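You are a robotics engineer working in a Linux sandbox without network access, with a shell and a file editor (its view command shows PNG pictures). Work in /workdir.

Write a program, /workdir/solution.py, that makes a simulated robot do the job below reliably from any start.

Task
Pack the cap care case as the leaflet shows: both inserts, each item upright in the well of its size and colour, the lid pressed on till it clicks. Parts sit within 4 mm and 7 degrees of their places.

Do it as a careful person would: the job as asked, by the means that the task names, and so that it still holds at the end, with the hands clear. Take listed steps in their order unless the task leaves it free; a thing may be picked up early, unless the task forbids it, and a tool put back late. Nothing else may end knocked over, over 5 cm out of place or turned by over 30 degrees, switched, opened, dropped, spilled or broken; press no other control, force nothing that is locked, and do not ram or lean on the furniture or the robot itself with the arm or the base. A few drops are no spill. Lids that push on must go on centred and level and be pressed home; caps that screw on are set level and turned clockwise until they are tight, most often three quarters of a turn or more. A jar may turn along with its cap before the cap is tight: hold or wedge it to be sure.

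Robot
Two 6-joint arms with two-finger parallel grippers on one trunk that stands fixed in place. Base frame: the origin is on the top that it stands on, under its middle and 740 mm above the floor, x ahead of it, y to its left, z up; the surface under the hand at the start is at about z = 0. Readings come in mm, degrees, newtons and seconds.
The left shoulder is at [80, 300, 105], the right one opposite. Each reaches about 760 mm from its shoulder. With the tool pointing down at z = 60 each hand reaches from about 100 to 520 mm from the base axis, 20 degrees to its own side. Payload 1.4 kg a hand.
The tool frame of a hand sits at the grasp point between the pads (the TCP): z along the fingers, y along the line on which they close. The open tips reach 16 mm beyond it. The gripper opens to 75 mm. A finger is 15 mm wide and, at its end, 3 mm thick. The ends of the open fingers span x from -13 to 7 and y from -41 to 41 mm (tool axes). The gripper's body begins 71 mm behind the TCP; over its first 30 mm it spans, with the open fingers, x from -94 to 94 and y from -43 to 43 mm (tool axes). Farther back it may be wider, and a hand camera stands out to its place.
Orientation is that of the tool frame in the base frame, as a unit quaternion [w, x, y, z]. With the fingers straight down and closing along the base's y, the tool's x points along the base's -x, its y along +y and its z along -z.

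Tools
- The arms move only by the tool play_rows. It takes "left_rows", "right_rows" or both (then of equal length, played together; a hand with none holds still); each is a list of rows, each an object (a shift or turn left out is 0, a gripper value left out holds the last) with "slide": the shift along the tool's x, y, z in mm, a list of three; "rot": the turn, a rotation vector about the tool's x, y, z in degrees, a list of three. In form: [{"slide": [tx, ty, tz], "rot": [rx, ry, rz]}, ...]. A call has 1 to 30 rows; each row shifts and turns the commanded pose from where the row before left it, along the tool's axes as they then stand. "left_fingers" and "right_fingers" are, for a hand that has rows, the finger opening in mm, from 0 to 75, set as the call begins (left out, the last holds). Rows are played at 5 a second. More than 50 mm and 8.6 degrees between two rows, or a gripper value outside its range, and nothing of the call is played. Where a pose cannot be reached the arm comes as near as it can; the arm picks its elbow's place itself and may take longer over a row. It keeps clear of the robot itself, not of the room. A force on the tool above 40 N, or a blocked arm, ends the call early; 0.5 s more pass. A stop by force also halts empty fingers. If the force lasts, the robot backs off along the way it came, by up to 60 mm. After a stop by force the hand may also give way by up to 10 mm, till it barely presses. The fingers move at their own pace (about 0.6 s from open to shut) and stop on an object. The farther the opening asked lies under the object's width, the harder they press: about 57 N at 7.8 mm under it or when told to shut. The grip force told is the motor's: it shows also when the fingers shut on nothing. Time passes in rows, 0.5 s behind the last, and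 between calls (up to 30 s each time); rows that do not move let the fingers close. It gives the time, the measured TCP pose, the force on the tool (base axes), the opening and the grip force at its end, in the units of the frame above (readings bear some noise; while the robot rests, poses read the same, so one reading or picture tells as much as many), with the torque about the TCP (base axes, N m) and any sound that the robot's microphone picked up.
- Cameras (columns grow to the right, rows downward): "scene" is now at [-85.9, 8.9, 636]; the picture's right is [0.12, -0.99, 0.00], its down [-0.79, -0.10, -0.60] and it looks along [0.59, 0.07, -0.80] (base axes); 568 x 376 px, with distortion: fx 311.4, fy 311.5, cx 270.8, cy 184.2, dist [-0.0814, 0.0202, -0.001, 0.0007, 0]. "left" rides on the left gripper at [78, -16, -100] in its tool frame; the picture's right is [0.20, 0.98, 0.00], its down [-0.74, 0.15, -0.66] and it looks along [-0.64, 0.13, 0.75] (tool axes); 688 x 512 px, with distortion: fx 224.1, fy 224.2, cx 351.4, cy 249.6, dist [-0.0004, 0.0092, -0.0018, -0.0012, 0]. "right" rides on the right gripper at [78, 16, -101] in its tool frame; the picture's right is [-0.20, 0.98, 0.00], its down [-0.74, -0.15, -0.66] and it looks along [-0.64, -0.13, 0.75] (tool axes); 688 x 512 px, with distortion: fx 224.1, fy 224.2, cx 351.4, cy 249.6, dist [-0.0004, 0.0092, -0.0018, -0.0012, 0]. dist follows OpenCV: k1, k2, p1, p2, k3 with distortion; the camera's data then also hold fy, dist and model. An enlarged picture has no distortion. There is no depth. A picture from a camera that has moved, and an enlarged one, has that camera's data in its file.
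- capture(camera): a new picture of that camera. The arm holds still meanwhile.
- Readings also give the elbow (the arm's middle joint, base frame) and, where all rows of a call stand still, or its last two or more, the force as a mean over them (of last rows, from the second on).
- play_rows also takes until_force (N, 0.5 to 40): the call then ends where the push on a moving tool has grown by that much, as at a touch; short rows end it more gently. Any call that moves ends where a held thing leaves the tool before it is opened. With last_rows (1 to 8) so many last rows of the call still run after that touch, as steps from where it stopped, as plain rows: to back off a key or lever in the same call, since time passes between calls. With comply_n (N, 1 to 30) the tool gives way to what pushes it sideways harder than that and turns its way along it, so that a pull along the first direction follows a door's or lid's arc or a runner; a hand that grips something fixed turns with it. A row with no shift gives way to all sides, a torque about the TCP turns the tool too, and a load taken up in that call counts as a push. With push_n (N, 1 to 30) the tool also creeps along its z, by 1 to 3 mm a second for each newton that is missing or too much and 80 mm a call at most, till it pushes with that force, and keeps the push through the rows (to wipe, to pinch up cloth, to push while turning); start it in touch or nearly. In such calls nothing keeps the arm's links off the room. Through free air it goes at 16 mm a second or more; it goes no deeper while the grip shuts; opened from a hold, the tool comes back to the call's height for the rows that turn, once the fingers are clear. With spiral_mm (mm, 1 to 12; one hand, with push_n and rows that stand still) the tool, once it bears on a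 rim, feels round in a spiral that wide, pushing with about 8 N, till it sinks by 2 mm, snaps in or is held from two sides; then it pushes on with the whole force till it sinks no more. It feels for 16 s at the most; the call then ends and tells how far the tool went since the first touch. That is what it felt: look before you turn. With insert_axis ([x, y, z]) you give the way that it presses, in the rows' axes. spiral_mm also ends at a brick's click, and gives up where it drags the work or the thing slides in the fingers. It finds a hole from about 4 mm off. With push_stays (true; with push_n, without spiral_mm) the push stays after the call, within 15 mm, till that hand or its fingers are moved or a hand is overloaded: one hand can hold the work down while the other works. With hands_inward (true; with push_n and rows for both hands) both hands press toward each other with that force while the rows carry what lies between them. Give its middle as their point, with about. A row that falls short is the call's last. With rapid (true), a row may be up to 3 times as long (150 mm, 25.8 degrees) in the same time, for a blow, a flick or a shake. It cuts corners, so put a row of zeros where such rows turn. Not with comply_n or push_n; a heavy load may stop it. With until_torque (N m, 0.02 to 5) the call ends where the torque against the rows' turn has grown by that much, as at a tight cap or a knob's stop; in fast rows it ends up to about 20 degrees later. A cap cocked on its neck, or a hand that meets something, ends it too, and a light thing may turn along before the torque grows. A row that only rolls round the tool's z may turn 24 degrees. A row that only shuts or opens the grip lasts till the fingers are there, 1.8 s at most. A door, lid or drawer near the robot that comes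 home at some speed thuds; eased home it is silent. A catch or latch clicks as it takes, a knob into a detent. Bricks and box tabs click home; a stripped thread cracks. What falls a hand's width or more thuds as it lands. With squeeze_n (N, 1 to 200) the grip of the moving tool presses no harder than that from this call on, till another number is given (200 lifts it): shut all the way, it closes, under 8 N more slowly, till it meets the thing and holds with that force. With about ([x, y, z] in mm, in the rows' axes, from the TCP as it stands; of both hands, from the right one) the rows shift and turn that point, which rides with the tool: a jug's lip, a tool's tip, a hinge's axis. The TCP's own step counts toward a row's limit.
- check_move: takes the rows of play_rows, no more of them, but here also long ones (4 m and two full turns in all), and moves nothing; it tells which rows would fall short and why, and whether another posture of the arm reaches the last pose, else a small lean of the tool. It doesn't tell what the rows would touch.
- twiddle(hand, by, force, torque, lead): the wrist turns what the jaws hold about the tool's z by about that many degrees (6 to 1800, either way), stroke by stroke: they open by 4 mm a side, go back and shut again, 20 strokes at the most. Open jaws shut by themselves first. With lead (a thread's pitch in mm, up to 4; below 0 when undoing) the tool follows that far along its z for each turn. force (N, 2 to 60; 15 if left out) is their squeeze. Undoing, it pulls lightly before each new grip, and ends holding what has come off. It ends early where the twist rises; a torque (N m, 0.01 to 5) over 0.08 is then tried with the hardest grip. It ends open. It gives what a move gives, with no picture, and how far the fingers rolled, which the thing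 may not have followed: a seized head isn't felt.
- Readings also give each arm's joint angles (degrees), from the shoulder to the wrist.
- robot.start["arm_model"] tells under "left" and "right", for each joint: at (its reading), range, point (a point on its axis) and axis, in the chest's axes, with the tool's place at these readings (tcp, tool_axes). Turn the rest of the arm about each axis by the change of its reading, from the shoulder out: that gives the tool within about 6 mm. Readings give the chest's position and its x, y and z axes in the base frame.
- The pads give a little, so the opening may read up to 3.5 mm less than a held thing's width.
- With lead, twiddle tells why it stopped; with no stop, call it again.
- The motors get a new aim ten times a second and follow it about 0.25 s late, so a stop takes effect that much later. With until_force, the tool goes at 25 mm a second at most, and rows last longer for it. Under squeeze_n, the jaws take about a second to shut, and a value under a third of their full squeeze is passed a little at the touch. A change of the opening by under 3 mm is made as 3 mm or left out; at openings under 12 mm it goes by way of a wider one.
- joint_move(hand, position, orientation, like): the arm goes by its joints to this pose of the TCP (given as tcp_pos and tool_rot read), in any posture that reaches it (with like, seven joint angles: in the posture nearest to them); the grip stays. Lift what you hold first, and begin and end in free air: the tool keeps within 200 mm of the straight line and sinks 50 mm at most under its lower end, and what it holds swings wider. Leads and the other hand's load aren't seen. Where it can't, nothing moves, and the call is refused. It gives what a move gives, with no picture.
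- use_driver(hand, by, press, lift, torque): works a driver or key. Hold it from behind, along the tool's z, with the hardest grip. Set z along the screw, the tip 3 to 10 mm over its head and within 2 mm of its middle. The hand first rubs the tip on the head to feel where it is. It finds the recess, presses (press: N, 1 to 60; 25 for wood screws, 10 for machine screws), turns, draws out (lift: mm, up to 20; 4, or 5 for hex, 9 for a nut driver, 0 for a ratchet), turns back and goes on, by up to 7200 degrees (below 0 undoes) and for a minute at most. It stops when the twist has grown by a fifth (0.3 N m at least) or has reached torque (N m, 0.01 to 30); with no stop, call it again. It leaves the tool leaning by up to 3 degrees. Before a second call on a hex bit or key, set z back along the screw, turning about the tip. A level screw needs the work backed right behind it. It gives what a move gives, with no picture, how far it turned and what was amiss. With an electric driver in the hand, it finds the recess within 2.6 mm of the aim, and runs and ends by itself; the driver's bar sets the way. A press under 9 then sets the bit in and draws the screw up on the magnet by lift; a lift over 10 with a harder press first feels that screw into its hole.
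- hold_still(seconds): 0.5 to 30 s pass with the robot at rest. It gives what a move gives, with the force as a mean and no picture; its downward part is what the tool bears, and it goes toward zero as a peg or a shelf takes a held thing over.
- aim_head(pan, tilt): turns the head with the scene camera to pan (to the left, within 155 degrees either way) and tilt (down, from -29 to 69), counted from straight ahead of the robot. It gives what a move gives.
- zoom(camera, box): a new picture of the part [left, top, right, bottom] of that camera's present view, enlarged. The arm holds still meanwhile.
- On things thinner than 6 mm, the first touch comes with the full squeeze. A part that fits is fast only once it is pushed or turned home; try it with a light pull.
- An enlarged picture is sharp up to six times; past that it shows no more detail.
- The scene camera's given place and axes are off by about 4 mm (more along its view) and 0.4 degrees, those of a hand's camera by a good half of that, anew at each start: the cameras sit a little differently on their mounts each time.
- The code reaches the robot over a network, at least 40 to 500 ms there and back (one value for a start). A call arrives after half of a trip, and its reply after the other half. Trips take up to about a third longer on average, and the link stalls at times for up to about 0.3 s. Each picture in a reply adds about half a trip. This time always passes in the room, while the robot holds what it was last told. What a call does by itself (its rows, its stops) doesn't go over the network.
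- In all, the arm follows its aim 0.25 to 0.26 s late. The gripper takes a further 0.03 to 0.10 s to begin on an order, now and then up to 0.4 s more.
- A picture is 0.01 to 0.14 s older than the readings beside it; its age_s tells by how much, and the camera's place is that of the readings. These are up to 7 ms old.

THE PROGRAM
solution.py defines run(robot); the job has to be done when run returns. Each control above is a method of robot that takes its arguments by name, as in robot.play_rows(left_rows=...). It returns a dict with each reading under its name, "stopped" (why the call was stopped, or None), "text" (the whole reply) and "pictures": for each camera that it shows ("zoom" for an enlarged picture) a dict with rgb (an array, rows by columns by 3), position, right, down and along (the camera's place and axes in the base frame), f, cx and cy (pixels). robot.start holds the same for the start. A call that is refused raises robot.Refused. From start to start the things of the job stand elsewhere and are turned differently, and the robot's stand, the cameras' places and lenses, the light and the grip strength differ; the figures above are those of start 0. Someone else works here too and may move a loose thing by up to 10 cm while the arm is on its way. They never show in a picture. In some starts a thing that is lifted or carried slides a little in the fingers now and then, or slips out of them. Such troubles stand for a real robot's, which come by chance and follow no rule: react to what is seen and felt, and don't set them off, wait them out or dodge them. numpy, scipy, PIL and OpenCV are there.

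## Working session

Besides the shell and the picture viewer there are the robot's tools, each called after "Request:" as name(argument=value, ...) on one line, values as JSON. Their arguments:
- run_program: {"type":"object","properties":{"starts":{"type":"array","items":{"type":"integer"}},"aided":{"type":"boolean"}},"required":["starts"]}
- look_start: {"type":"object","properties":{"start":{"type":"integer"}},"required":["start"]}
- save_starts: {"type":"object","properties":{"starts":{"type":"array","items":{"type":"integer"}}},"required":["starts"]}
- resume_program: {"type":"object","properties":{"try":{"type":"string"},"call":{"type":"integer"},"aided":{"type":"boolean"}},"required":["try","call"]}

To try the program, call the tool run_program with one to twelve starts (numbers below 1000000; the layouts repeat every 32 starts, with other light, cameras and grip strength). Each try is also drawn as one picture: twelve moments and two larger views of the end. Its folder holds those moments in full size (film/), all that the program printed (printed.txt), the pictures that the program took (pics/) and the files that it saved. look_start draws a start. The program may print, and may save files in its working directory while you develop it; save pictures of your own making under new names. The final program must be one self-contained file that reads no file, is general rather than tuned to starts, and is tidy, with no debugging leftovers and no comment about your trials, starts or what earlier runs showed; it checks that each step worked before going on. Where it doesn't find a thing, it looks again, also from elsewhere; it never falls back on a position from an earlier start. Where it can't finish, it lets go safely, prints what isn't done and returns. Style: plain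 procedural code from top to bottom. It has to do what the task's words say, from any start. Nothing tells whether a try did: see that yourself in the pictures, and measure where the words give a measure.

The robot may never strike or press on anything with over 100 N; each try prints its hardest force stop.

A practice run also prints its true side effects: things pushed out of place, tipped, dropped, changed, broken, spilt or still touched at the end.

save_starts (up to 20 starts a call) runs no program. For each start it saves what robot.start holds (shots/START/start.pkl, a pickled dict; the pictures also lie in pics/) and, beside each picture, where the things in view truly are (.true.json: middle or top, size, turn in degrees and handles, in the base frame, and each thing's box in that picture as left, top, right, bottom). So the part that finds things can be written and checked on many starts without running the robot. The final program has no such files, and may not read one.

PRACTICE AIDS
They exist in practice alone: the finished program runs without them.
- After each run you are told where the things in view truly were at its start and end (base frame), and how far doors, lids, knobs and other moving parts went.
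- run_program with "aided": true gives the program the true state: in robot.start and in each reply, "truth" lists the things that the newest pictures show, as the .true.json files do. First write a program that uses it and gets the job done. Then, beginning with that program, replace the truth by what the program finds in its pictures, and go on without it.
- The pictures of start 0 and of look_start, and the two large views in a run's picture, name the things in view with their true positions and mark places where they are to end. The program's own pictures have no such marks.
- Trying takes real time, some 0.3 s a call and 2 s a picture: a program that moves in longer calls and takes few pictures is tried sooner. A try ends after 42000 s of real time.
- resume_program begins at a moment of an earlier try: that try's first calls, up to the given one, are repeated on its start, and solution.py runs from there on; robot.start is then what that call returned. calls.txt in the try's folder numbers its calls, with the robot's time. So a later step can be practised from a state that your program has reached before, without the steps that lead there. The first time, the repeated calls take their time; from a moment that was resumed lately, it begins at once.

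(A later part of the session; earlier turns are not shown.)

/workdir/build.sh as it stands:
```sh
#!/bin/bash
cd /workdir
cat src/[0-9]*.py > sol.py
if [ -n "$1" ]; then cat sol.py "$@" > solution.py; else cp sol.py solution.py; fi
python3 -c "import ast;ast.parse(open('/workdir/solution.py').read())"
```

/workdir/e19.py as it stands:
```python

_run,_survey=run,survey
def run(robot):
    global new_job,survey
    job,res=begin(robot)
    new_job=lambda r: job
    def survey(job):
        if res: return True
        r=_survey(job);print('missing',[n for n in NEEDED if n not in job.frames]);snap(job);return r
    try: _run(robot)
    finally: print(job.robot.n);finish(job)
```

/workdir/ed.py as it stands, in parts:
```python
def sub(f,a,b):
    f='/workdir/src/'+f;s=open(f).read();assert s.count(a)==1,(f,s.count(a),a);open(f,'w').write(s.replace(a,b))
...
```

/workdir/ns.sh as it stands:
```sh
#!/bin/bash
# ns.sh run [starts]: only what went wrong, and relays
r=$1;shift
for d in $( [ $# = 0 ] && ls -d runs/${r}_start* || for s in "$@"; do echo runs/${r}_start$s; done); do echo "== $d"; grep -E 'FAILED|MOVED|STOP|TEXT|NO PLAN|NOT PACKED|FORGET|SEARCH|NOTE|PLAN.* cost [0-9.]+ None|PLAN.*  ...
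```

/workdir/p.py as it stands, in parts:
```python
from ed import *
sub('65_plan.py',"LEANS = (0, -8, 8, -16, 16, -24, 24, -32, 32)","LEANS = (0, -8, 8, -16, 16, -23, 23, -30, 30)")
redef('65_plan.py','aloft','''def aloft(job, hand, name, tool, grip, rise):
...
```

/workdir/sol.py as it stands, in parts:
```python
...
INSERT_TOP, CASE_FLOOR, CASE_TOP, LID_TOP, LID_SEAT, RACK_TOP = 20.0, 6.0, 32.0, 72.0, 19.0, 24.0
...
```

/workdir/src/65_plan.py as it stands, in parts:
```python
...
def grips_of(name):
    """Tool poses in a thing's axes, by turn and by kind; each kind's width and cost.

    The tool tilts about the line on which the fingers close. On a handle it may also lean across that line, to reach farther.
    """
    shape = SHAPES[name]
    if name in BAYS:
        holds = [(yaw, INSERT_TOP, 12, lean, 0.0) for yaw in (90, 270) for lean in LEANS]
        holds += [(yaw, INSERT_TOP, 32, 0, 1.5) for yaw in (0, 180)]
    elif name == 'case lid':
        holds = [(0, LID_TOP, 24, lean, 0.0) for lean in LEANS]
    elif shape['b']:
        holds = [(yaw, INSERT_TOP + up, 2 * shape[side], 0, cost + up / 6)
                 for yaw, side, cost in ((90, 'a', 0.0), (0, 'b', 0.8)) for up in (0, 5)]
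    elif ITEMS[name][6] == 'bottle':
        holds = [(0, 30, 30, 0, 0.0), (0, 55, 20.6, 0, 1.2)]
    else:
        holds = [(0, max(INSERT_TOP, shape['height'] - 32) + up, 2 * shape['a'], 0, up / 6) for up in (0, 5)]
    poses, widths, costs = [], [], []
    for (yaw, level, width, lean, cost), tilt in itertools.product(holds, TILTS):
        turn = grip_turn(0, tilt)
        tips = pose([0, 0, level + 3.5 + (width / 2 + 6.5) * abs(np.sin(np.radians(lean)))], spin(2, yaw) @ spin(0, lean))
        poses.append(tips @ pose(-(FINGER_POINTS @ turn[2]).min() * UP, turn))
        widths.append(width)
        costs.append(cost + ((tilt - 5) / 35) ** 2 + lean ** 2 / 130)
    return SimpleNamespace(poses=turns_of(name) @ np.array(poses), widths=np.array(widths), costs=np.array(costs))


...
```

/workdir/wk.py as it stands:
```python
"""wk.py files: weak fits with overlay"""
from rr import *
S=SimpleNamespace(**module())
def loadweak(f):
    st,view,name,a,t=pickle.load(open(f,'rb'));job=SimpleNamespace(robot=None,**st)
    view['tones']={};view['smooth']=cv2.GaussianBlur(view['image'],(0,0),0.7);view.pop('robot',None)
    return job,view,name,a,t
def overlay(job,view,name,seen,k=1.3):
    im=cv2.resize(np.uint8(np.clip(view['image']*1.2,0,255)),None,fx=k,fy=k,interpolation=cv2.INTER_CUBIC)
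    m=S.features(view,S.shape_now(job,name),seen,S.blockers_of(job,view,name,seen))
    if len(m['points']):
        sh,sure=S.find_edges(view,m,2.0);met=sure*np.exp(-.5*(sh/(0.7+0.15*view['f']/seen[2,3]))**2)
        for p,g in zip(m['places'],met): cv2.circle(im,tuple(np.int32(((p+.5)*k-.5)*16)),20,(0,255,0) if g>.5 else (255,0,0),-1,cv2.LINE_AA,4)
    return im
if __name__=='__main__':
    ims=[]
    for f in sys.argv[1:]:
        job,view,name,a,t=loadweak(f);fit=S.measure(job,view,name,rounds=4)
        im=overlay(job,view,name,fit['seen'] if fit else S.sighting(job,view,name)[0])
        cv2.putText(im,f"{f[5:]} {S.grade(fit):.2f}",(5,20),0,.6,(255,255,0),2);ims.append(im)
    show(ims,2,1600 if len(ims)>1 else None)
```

```bash
cd /workdir && H=14 ./ns.sh 041 121 104 110 111 112 113 116; ./build.sh spy.py e19.py
```

```text
== runs/041_start121
[90] TAKE FAILED 11.4 ([554, -585, 36], -92, 1) [-4.4 -0. -3.5 0. -0.6 0. ]
[90] PLAN grey insert right held tilt 39 lean -0 w 12 cost 0.9 care case [-74.5 -0. 6. ] 0s ([554, -585, 36], -92, 1) [ 552.9 -585.7 15.1]
[108] PLAN green insert right tilt 50 lean -8 w 12 cost 2.7  [ 50. -680. -0.] 2s ([510, -750, 21], -90, 0) [ 508.4 -749.8 0.1]
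[120] TAKE FAILED 11.4 ([500, -739, 33], -89, 6) [-1.3 -2.6 1.5 -4.2 -1.9 5.5]
[120] PLAN green insert right held tilt 52 lean -1 w 12 cost 4.9 care case [74.5 -0. 6. ] 0s ([500, -739, 33], -89, 6) [ 496.8 -741.5 12.5]
[122] CHECK FAILED right care case 0.00/0 0.00/0 
[126] CHECK FAILED right care case 0.00/0.1 0.00/0.1 
[130] CHECK FAILED right care case 0.00/0.1 0.00/0.1 
[134] CHECK FAILED right care case 0.00/0.1 0.00/0.1 
[316] PUT FAILED ([287, -383, 66], 91, 3) [ 285.7 -382.4 45.2]
[316] PLAN felt brush right held tilt -3 lean 0 w 22 cost 2.5 green insert [ 51.5 -61.1 -0. ] 0s ([287, -383, 66], 91, 3) [ 285.7 -382.4 45.
[380] PLAN lint refill right tilt -22 lean 0 w 34 cost 6.8 green insert [51.5 61.1 0. ] 2s ([135, -363, 30], -17, 0) [ 134.5 -362.5 0. ]
[505] PLAN case lid left tilt 24 lean 0 w 24 cost 1  [270. 100. 0.] 4s ([534, 202, 47], -49, 0) [535.1 201.4 -0.2]
== runs/041_start104
[106] CHECK FAILED right care case 0.00/0.1 0.00/0.1 
[110] CHECK FAILED right care case 0.00/0.1 0.00/0.1 
[114] CHECK FAILED right care case 0.00/0.1 0.00/0.1 
[118] CHECK FAILED right care case 0.00/0.1 0.00/0.1 
[122] CHECK FAILED right care case 0.00/0.1 0.00/0.1 
[126] CHECK FAILED right care case 0.00/0.1 0.00/0.1 
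[515] PLAN case lid left tilt 38 lean 8 w 24 cost 4.6 care case [-0. 0. 19.] 6s  [559. 255.3 -0.3]
[526] TAKE FAILED 23.8  [ 0.3 1.9 2.8 5.1 -0. -4.5]
[526] PLAN case lid left held tilt 38 lean 1 w 25 cost 1.2 care case [ 0. -0. 19.] 4s  [546. 258. 10.6]
[585] CHECK FAILED left case lid - - 
[585] FORGET case lid 
[585] PUT FAILED  
[588] NOTE home_already case lid True [(np.float64(0.68), 1)]
[588] SEARCH case lid 0s  (array([ 358. , -170.8, 66.1]), 0)
== runs/041_start110
[314] PUT FAILED ([290, -286, 62], 81, 5) [ 285. -287.6 44.8]
[314] PLAN felt brush right held tilt -12 lean -2 w 46 cost 4.5 green insert [ 51.5 -61.1 -0. ] 0s ([290, -286, 62], 81, 5) [ 285. -287.6 44
[321] PUT FAILED ([293, -286, 55], 80, 3) [ 284.9 -293.6 44.5]
[321] PLAN felt brush right held tilt -6 lean -3 w 46 cost 0.1  [ 190. -180. 0.] 1s ([293, -286, 55], 80, 3) [ 284.9 -293.6 44.5]
[325] CHECK FAILED scene felt brush - - 
[325] PUT FAILED ([198, -184, 37], -1, 7) [ 197.8 -186.2 15.9]
[325] PLAN felt brush right held tilt -10 lean -1 w 46 cost 1.4 green insert [ 51.5 -61.1 -0. ] 0s ([198, -184, 37], -1, 7) [ 197.8 -186.2 1
[332] PUT FAILED ([285, -294, 61], -101, 4) [ 286.4 -291.4 44. ]
[332] PLAN felt brush right held tilt -8 lean -3 w 46 cost 0.1  [ 110. -120. 0.] 1s ([285, -294, 61], -101, 4) [ 286.4 -291.4 44. ]
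[337] CHECK FAILED scene felt brush - - 
[337] PUT FAILED ([112, -116, 39], 118, 5) [ 111.9 -117.5 17.6]
[337] PLAN felt brush right held tilt -10 lean -2 w 46 cost 4 green insert [ 51.5 -61.1 -0. ] 0s ([112, -116, 39], 118, 5) [ 111.9 -117.5 17
[345] PUT FAILED ([286, -293, 63], -100, 8) [ 289.2 -283. 46.9]
[345] PLAN felt brush right held tilt 5 lean -2 w 46 cost 2 green insert [ 51.5 -61.1 -0. ] 0s ([286, -293, 63], -100, 8) [ 289.2 -283. 46.9
== runs/041_start111
[73] PLAN green insert right tilt 50 lean -8 w 12 cost 3.1  [ 30. -600. -0.] 2s ([613, -654, 21], -93, 0) [ 611.7 -654.3 0.1]
[84] TAKE FAILED 11.5 ([602, -647, 34], -93, 6) [-0. -2.7 0.7 -4.3 -1.3 5.5]
[84] PLAN green insert right held tilt 51 lean -1 w 12 cost 4.6 care case [74.5 -0. 6. ] 1s ([602, -647, 34], -93, 6) [ 599.9 -649.4 14.5]
[86] CHECK FAILED right care case 0.00/0 0.00/0 
[90] CHECK FAILED right care case 0.00/0.1 0.00/0.1 
[94] CHECK FAILED right care case 0.00/0 0.00/0 
[309] CHECK FAILED scene teal fabric pen 0.09/0.7 0.15/0.7 
[309] FORGET teal fabric pen ([346, -498, 44], -86, 0)
[309] TAKE FAILED 56.2 ([131, -428, 21], -154, 0) [ -6.1 5.7 -43.8 -0.2 0.1 -2.4]
[312] SEARCH teal fabric pen 0s ([346, -498, 44], -86, 0) (array([ 346. , -497.7, 44. ]), 0)
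[317] CHECK FAILED scene teal fabric pen 0.12/0.7 0.12/0.7 
[317] FORGET teal fabric pen ([346, -498, 44], -86, 0)
[317] TAKE FAILED 56.2 ([131, -428, 21], -154, 0) [-14.8 9.2 -47.4 -1.7 -2.6 -2.3]
[320] SEARCH teal fabric pen 0s ([346, -498, 44], -86, 0) (array([ 346.1, -497.8, 44. ]), 0)
== runs/041_start112
[127] PLAN green insert right tilt 31 lean 0 w 12 cost 0.9  [ 570. -280. 0.] 1s ([613, -331, 21], 77, 0) [ 611.6 -331.9 0. ]
[412] PLAN suede eraser right tilt -12 lean 0 w 18 cost 5.5 green insert [ 0.3 -61.1 -0. ] 0s ([177, -296, 22], -154, 0) [ 176.7 -295.8 -0. 
[576] PLAN case lid left tilt 44 lean 8 w 24 cost 2.2  [450. 580. 0.] 8s  [557.9 603.2 -0.2]
[613] TAKE FAILED 24.7  [ -7. 0.5 -12.4 0.2 1.6 0.1]
[613] PLAN case lid left held tilt 22 lean -0 w 26 cost 1 care case [ 0. -0. 19.] 13s  [447.3 577. -0.2]
== runs/041_start113
[129] CHECK FAILED scene sweatband tape 0.48/0.6 0.48/0.6 
[129] FORGET sweatband tape ([204, -419, 21], 99, 0)
[129] TAKE FAILED 27.6 ([527, -652, 21], -89, 0) [-34.1 14.3 -38. 0.4 -0.3 0.2]
[132] SEARCH sweatband tape 0s ([204, -419, 21], 99, 0) (array([ 203. , -418.3, 21. ]), 0)
[137] CHECK FAILED scene sweatband tape 0.40/0.5 0.40/0.5 
[137] FORGET sweatband tape ([204, -419, 21], 99, 0)
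[137] TAKE FAILED 27.6 ([527, -652, 21], -89, 0) [-62.1 16.8 -43.2 1.8 -3.3 -1.3]
[140] SEARCH sweatband tape 0s ([204, -419, 21], 99, 0) (array([ 203. , -418.3, 21. ]), 0)
[145] CHECK FAILED right green insert 0.20/0.9 0.36/0.8 
[145] FORGET green insert ([576, -628, 21], -89, 0)
[145] TAKE FAILED 27.6 ([576, -628, 21], -89, 0) 
[148] SEARCH green insert 0s ([576, -628, 21], -89, 0) (array([ 575.3, -628. , 21. ]), 0)
[148] PLAN green insert right tilt 44 lean -8 w 12 cost 5.8 care case [74.5 -0. 6. ] 0s ([576, -628, 21], -89, 0) [ 575.3 -628. 0. ]
[162] CHECK FAILED right care case 0.00/0.1 0.00/0.1 
== runs/041_start116
[95] CHECK FAILED right care case 0.00/0.1 0.00/0.1 
[99] CHECK FAILED right care case 0.00/0.1 0.00/0.1 
[107] CHECK FAILED right care case 0.00/0.1 0.00/0.1 
[351] CHECK FAILED scene teal fabric pen 0.07/0.5 0.11/0.5 
[351] FORGET teal fabric pen ([299, -563, 44], -98, 0)
[351] TAKE FAILED 35.3 ([286, -649, 22], -154, 0) [-15.1 16.4 -45.6 -1.4 0.3 -2. ]
[354] SEARCH teal fabric pen 0s ([299, -563, 44], -98, 0) (array([ 298.1, -562.4, 44. ]), 0)
[359] CHECK FAILED scene teal fabric pen 0.44/0.4 0.53/0.4 
[359] FORGET teal fabric pen ([299, -563, 44], -98, 0)
[359] TAKE FAILED 35.3 ([286, -649, 22], -154, 0) [-25.6 11.7 -49.7 -1.3 -2.9 -1.3]
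[362] SEARCH teal fabric pen 0s ([299, -563, 44], -98, 0) (array([ 298.2, -562.3, 44. ]), 0)
```

```bash
cd /workdir && awk -F'[][]' '$2>=296 && $2<=385' runs/041_start110/notes.txt | sed -E 's/ +/ /g' | cut -c1-190
```

```text
[297] doubt 1.7
[299] check right felt brush 0.79/1.0 0.79/1.0 [-0. -0. 0. 0. -0. -0.1] cam 1.6
[300] glide err [1.6 0.2 0.7 0.1 0.1 0. ]
[301] check right felt brush 0.80/1.0 0.81/1.0 [-0. -0. 0. 0. 0. -0.1] cam 1.2
[302] glide err [ 1.7 0. -1.4 0. 0. -0. ]
[304] glide err [-0.4 0.7 2.9 0. 0.2 0.4]
[305] check right felt brush 0.75/0.6 0.77/0.6 0.79/0.6 [-0.4 -0. 0.6 0.1 -0.1 0. ] cam 0.1
[305] take 45.2 ([129.0, -207.0, 41.0], 26.0, 0) [0.8 0.1 0. 0.1 0.2 0. ]
[305] doubt 1.7
[307] check right felt brush 0.78/0.7 0.85/0.7 0.85/0.7 [-1.2 0.9 1.3 0.4 0.7 -0.1] cam 0.0
[307] check right green insert 0.91/0.4 [ 0.1 -0. 0. -0. 0. 0. ] cam 1.3
[308] glide to 25 [ 0.1 0.2 45.2 0.4 0.5 -0.4] -> [ 0.1 -0.2 26.7 -0. 0. -0. ] [-0.7, 0.4, 1.1]
[309] check right felt brush 0.83/0.7 [-0.1 0. 0.2 -0.1 0. -0.1] cam 0.0
[309] check right green insert 0.91/0.4 [ 0.1 0. 0. -0. 0. 0. ] cam 0.5
[310] glide to 25 [-0.6 -1.2 27.3 -0.1 0.3 0. ] -> [ 0.1 1.1 23.5 -0.2 -0.2 0.1] [0.7, 0.5, 1.0]
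[311] check right felt brush 0.78/0.7 0.86/0.7 0.86/0.7 [-3.9 1.4 2.3 1. 4.5 0.1] cam 0.0
[311] check right green insert 0.92/0.4 [ 0. -0. -0. -0. 0. -0.] cam 0.2
[312] glide to 25 [-4.6 1.4 26.1 0.8 4.5 0.3] -> [ 0.2 1.2 24.6 0.1 -0.1 -0.1] [1.2, 0.8, 1.1]
[313] check right felt brush 0.79/0.7 0.87/0.7 0.87/0.7 [ 2.7 0.8 1.3 0.7 -5.5 0.7] cam 0.0
[313] check right green insert 0.92/0.4 [ 0. 0. -0. -0. 0. -0.] cam 0.2
[314] glide to 41 [ 2.3 1.7 26.3 0.8 -5.4 0.5] -> [ 2.4 2.8 38.8 1.2 -5.3 0.4] [-2.5, 0.3, -2.1]
[314] PUT FAILED ([290.0, -286.0, 62.0], 81.0, 5) [ 285. -287.6 44.8]
[314] PLAN felt brush right held tilt -12 lean -2 w 46 cost 4.5 green insert [ 51.5 -61.1 -0. ] 0s ([290.0, -286.0, 62.0], 81.0, 5) [ 285. -287.6 44.8]
[314] doubt 1.5
[316] check right felt brush 0.75/0.7 0.85/0.8 0.85/0.8 [-0.7 1.3 3. 0.2 -1.7 0.1] cam 0.0
[316] check right green insert 0.90/0.4 [-0. -0.1 0. -0. -0. 0. ] cam 0.9
[317] glide to 25 [-0.3 0.8 47.9 0.4 -2. -0.1] -> [ 0.2 0.9 27.9 -0.1 0. 0.5] [0.1, 0.3, 0.6]
[318] check right felt brush 0.77/0.8 0.81/0.8 0.82/0.9 [-0.2 0.1 0.3 -0. 0.1 0. ] cam 0.0
[318] check right green insert 0.91/0.4 [-0. -0. 0. -0. 0. 0.] cam 0.7
[319] glide to 25 [-1.2 -0. 28.5 -0.1 0.3 0.4] -> [-0.1 0.4 28. -0.4 0.2 -0.1] [-0.1, 0.0, 3.6]
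[320] check right felt brush 0.73/0.8 0.88/0.8 0.82/0.9 [-4.1 1.1 2.5 0.9 7.7 -0.1] cam 0.0
[320] check right green insert 0.90/0.3 [-0. 0. 0. 0. 0. -0.] cam 0.5
[321] glide to 46 [-5.2 1.3 30.8 0.5 8. -0.1] -> [-3.6 2. 38.6 0.8 8. -0. ] [0.0, -0.8, -1.7]
[321] PUT FAILED ([293.0, -286.0, 55.0], 80.0, 3) [ 284.9 -293.6 44.5]
[321] PLAN felt brush right held tilt -6 lean -3 w 46 cost 0.1 None [ 190. -180. 0.] 1s ([293.0, -286.0, 55.0], 80.0, 3) [ 284.9 -293.6 44.5]
[321] doubt 1.6
[323] check right felt brush 0.50/0.9 0.67/0.8 0.80/0.6 [ 7.1 -5.5 -9.7 -1.8 -3.5 0.2] cam 0.0
[325] CHECK FAILED scene felt brush - - [0. 0. 0. 0. 0. 0.] cam 0.0
[325] PUT FAILED ([198.0, -184.0, 37.0], -1.0, 7) [ 197.8 -186.2 15.9]
[325] PLAN felt brush right held tilt -10 lean -1 w 46 cost 1.4 green insert [ 51.5 -61.1 -0. ] 0s ([198.0, -184.0, 37.0], -1.0, 7) [ 197.8 -186.2 15.9]
[325] doubt 1.8
[327] check right felt brush 0.77/0.6 0.82/0.7 0.83/0.7 [-0.2 1.1 1.4 0.4 -1.4 -0.1] cam 0.0
[327] check right green insert 0.87/0.2 [ 0. 0. -0. 0. 0. -0.] cam 0.5
[328] glide to 25 [ 0.4 1.3 44.9 0.4 -1.7 0.6] -> [-1. -0.7 24.3 -0.2 -0. -0.5] [0.9, 0.4, 0.6]
[329] check right felt brush 0.73/0.6 0.94/0.7 [-3.3 1.6 2.4 1. 2.9 0.4] cam 0.0
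[329] check right green insert 0.84/0.2 [ 0. 0. -0. 0. 0. -0.] cam 0.5
[330] glide to 25 [-4.7 1.6 26.8 0.8 2.8 0. ] -> [ 1. 0.6 26. 0.4 0.4 0. ] [0.5, -0.9, 0.2]
[331] check right felt brush 0.78/0.7 0.83/0.7 0.83/0.8 [-0.1 0.1 0.4 0. -0. 0.1] cam 0.0
[331] check right green insert 0.85/0.2 [-0.1 -0.1 -0. -0. 0. 0. ] cam 1.3
[332] glide to 42 [ 1.5 1.8 26.7 0.5 0.1 0.1] -> [ 1.2 -0.8 38.1 -0. 0.2 0.2] [-1.3, 0.3, -1.7]
[332] PUT FAILED ([285.0, -294.0, 61.0], -101.0, 4) [ 286.4 -291.4 44. ]
[332] PLAN felt brush right held tilt -8 lean -3 w 46 cost 0.1 None [ 110. -120. 0.] 1s ([285.0, -294.0, 61.0], -101.0, 4) [ 286.4 -291.4 44. ]
[332] doubt 1.9
[335] check right felt brush 0.65/0.7 0.82/0.6 0.83/0.6 [ 4.1 -3.1 -4.5 -1.2 -1.4 -0.4] cam 0.0
[337] CHECK FAILED scene felt brush - - [0. 0. 0. 0. 0. 0.] cam 0.0
[337] PUT FAILED ([112.0, -116.0, 39.0], 118.0, 5) [ 111.9 -117.5 17.6]
[337] PLAN felt brush right held tilt -10 lean -2 w 46 cost 4.0 green insert [ 51.5 -61.1 -0. ] 0s ([112.0, -116.0, 39.0], 118.0, 5) [ 111.9 -117.5 17.6]
[337] doubt 1.7
[340] check right felt brush 0.81/0.7 0.82/0.7 0.86/0.7 [-0.2 0.3 0.5 -0.1 -0.2 -0.2] cam 0.0
[340] check right green insert 0.87/0.2 [-0. -0. -0. 0. 0. -0.] cam 0.4
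[341] glide to 25 [-0.5 1.4 47.2 -0.1 -0.4 -0.2] -> [ 0.2 -0.7 25.3 -0.3 0. -0.2] [1.9, 0.1, 0.9]
[342] check right felt brush 0.79/0.6 0.87/0.8 0.87/0.8 [-5.4 1.7 2.7 0.8 6. 0.3] cam 0.0
[342] check right green insert 0.85/0.2 [ 0. 0. -0. 0. 0. -0.] cam 0.5
[343] glide to 25 [-5.7 1.7 28.5 0.6 6. 0.2] -> [ 0.3 -0.3 24.2 0.2 0.3 0.4] [0.9, 0.1, -0.7]
[344] check right felt brush 0.69/0.8 0.84/0.8 0.85/0.8 [-7.6 1.1 3.6 -0.3 8.6 -0.3] cam 0.0
[344] check right green insert 0.85/0.2 [-0. -0. -0. 0. 0. 0.] cam 0.9
[345] glide to 43 [-7.1 1.6 28.5 -0.1 8.9 -0. ] -> [-7.5 0.6 41. -0.2 8.9 -0.1] [-0.1, 0.3, -1.1]
[345] PUT FAILED ([286.0, -293.0, 63.0], -100.0, 8) [ 289.2 -283. 46.9]
[345] PLAN felt brush right held tilt 5 lean -2 w 46 cost 2.0 green insert [ 51.5 -61.1 -0. ] 0s ([286.0, -293.0, 63.0], -100.0, 8) [ 289.2 -283. 46.9]
[345] doubt 1.5
[348] check right felt brush 0.62/0.9 0.64/0.9 0.84/0.7 [ 13.3 -2.5 -5.2 0.3 -11.2 0.9] cam 0.0
[348] check right green insert 0.93/0.5 [-0. 0. 0. 0. -0. 0.] cam 0.8
[348] PUT FAILED ([292.0, -282.0, 66.0], 79.0, 17) [ 291.8 -279.3 44. ]
[348] PLAN felt brush right held tilt -7 lean -2 w 46 cost 0.2 None [ 170. -140. -0.] 1s ([292.0, -282.0, 66.0], 79.0, 17) [ 291.8 -279.3 44. ]
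[348] doubt 0.8
[350] check right felt brush 0.68/0.6 0.83/0.6 0.84/0.6 [ 1.2 -0.6 0.8 -0.8 -3.3 -0.5] cam 0.0
[352] CHECK FAILED scene felt brush - - [0. 0. 0. 0. 0. 0.] cam 0.0
[353] glide to 8 [ 1.5 0.5 25.4 -0.6 -3.5 -0.3] -> [ 2.9 -0.8 6.9 -0.4 -0.3 -0.3] [1.2, 0.9, 1.7]
[354] check right felt brush 0.82/0.6 [-0. -0. 0. -0.1 -0. -0.1] cam 0.0
[356] CHECK FAILED scene felt brush - - [0. 0. 0. 0. 0. 0.] cam 0.0
[357] glide to -2 [ 1.6 -1. 7.6 -0.5 -0.2 -0.4] -> [ 1.6 -1.2 0.7 -0.5 -0.3 0. ] [-0.2, 2.2, 4.8]
[359] glide err [ 1. 0.8 4.7 -0.5 0.4 -0.1]
[360] check right felt brush 0.78/1.0 0.79/1.0 [ 1.8 0.4 0. 0. -0. -0.1] cam 0.6
[360] put ([170.0, -137.0, 22.0], 120.0, 0) [ 168.8 -138.6 0. ]
[360] PLAN felt brush right tilt -0 lean 0 w 22 cost 1.3 green insert [ 51.5 -61.1 0. ] 0s ([170.0, -137.0, 22.0], 120.0, 0) [ 168.8 -138.6 0. ]
[363] doubt 2.0
[365] check right felt brush 0.87/1.0 [ 0.4 0.1 0. -0. 0. -0.1] cam 1.3
[366] glide err [-2.1 2.2 -3.3 0.1 -0.5 0.5]
[367] check right felt brush 0.91/1.0 [ 0.3 0.1 0. -0. 0. 0. ] cam 1.2
[368] glide err [ 0.1 1.6 -0.1 -0.1 -0.2 0.1]
[370] glide err [ 0.7 -0.1 1.6 0. 0.2 0.1]
[371] check right felt brush 0.82/0.6 [ 0.5 0. 0.6 -0.2 -0.1 -0. ] cam 0.1
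[371] take 21.3 ([169.0, -136.0, 42.0], 120.0, 1) [ 0.9 -0.4 1.2 0. 0.1 -0. ]
[371] doubt 1.6
[373] check right felt brush 0.83/0.6 [-0. 0.1 0.2 -0. 0.1 0.1] cam 0.0
[373] check right green insert 0.89/0.4 [-0. -0. 0. -0. -0. 0.] cam 0.9
[374] glide to 25 [ 2.1 1.4 43.2 0.2 0. 0.1] -> [-0.2 -1.9 27. -0.3 -0.1 0. ] [0.2, 0.6, 0.6]
[375] check right felt brush 0.87/0.6 [ 0. -0. -0. -0. 0. 0.1] cam 0.0
[375] check right green insert 0.91/0.4 [ 0. 0. 0. 0. -0. -0.] cam 0.9
[376] glide to 25 [ 0.2 -1.7 27. -0.3 -0.1 0.2] -> [ 1.1 0.7 23.7 -0.1 -0.1 0.3] [-0.3, -0.2, 1.7]
[377] check right felt brush 0.82/0.6 0.83/0.6 0.83/0.6 [ 0. 0. 0. -0. 0. 0.1] cam 0.0
[377] check right green insert 0.90/0.4 [-0. -0. 0. -0. -0. 0.] cam 1.0
[378] glide to 14 [-0.1 0.3 24. -0.1 -0. 0.3] -> [-0.1 -0.6 15. 0.1 0.2 -0.3] [0.0, -0.2, 1.4]
[379] glide to 9 [-0.1 -0.6 15. 0.1 0.2 -0.3] -> [ 0.2 0.5 8.4 0. 0.2 -0.2] [0.1, 0.4, 0.3]
[380] glide to -1 [ 0.2 0.5 8.4 0. 0.2 -0.2] -> [ 0.3 -0.1 1.2 0. -0.1 0.3] [0.6, 0.0, 2.4]
[382] glide err [ 1.4 -0.7 3.6 0.1 0.3 -0.1]
[383] check right felt brush 0.93/0.7 [-0. -0.4 0.1 -0. 0. -0.1] cam 1.3
[383] put ([289.0, -290.0, 28.0], 81.0, 0) [ 287.8 -290.2 5.9]
[383] PACKED felt brush ([289.0, -290.0, 28.0], 81.0, 0)
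[383] snap
[383] PLAN sweatband tape right tilt 8 lean 0 w 40 cost 0.1 green insert [ 0.3 61.1 0. ] 1s ([206.0, -351.0, 21.0], -81.0, 0) [ 205.3 -351.4 -0. ]
```

```bash
cd /workdir && ls runs/041_start115/weak* && python wk.py runs/041_start115/weak72* runs/041_start115/weak84*
```

```text
runs/041_start115/weak66_care.pkl
runs/041_start115/weak70_care.pkl
runs/041_start115/weak72_care.pkl
runs/041_start115/weak74_care.pkl
runs/041_start115/weak78_care.pkl
runs/041_start115/weak80_care.pkl
runs/041_start115/weak82_care.pkl
runs/041_start115/weak84_care.pkl
runs/041_start115/weak87_care.pkl
runs/041_start115/weak91_care.pkl
runs/041_start115/weak93_care.pkl
```

View /workdir/pics/m.png

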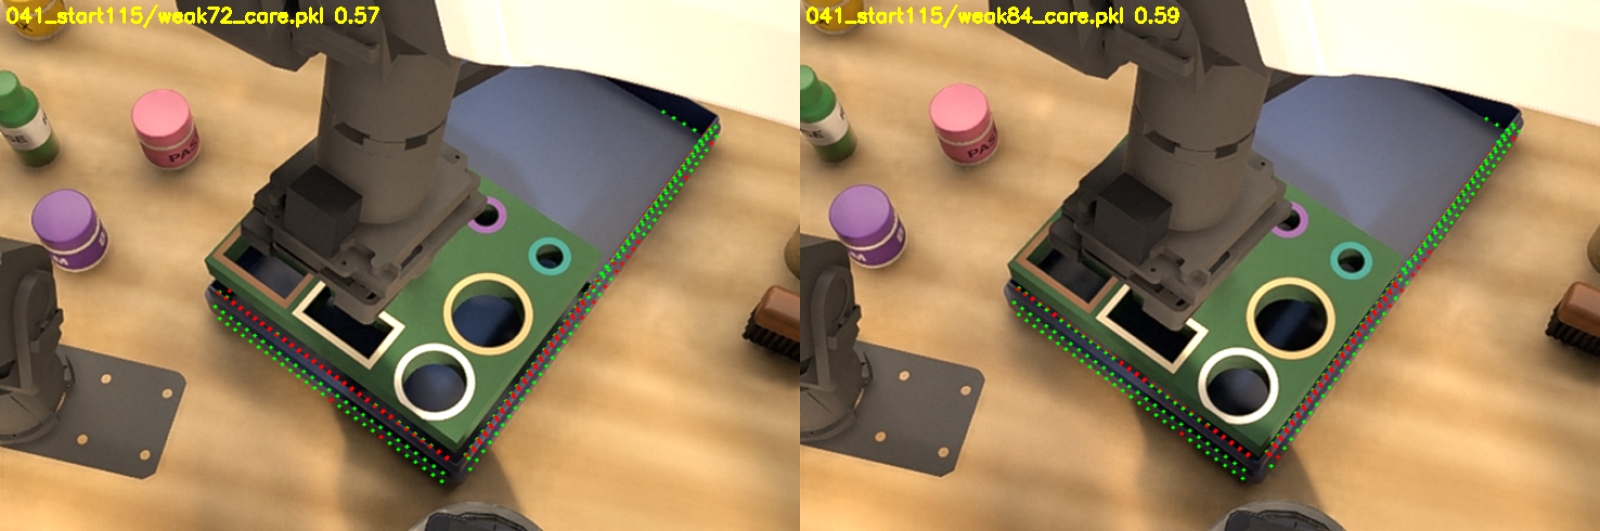

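```bash
cd /workdir && python - <<'E'
from ed import *
sub('65_plan.py',"""        holds = [(yaw, INSERT_TOP + up, 2 * shape[side], 0, cost + up / 6)
                 for yaw, side, cost in ((90, 'a', 0.0), (0, 'b', 0.8)) for up in (0, 5)]""","""        holds = [(yaw, INSERT_TOP + up, 2 * shape[side], 0, cost + up / 6) for up in (0, 5)
                 for yaw, side, cost in ((90, 'a', 0.0), (0, 'b', 3.5 if name == 'felt brush' else 0.8))]""")
E
./build.sh spy.py e19.py
```

```text
(no output)
```

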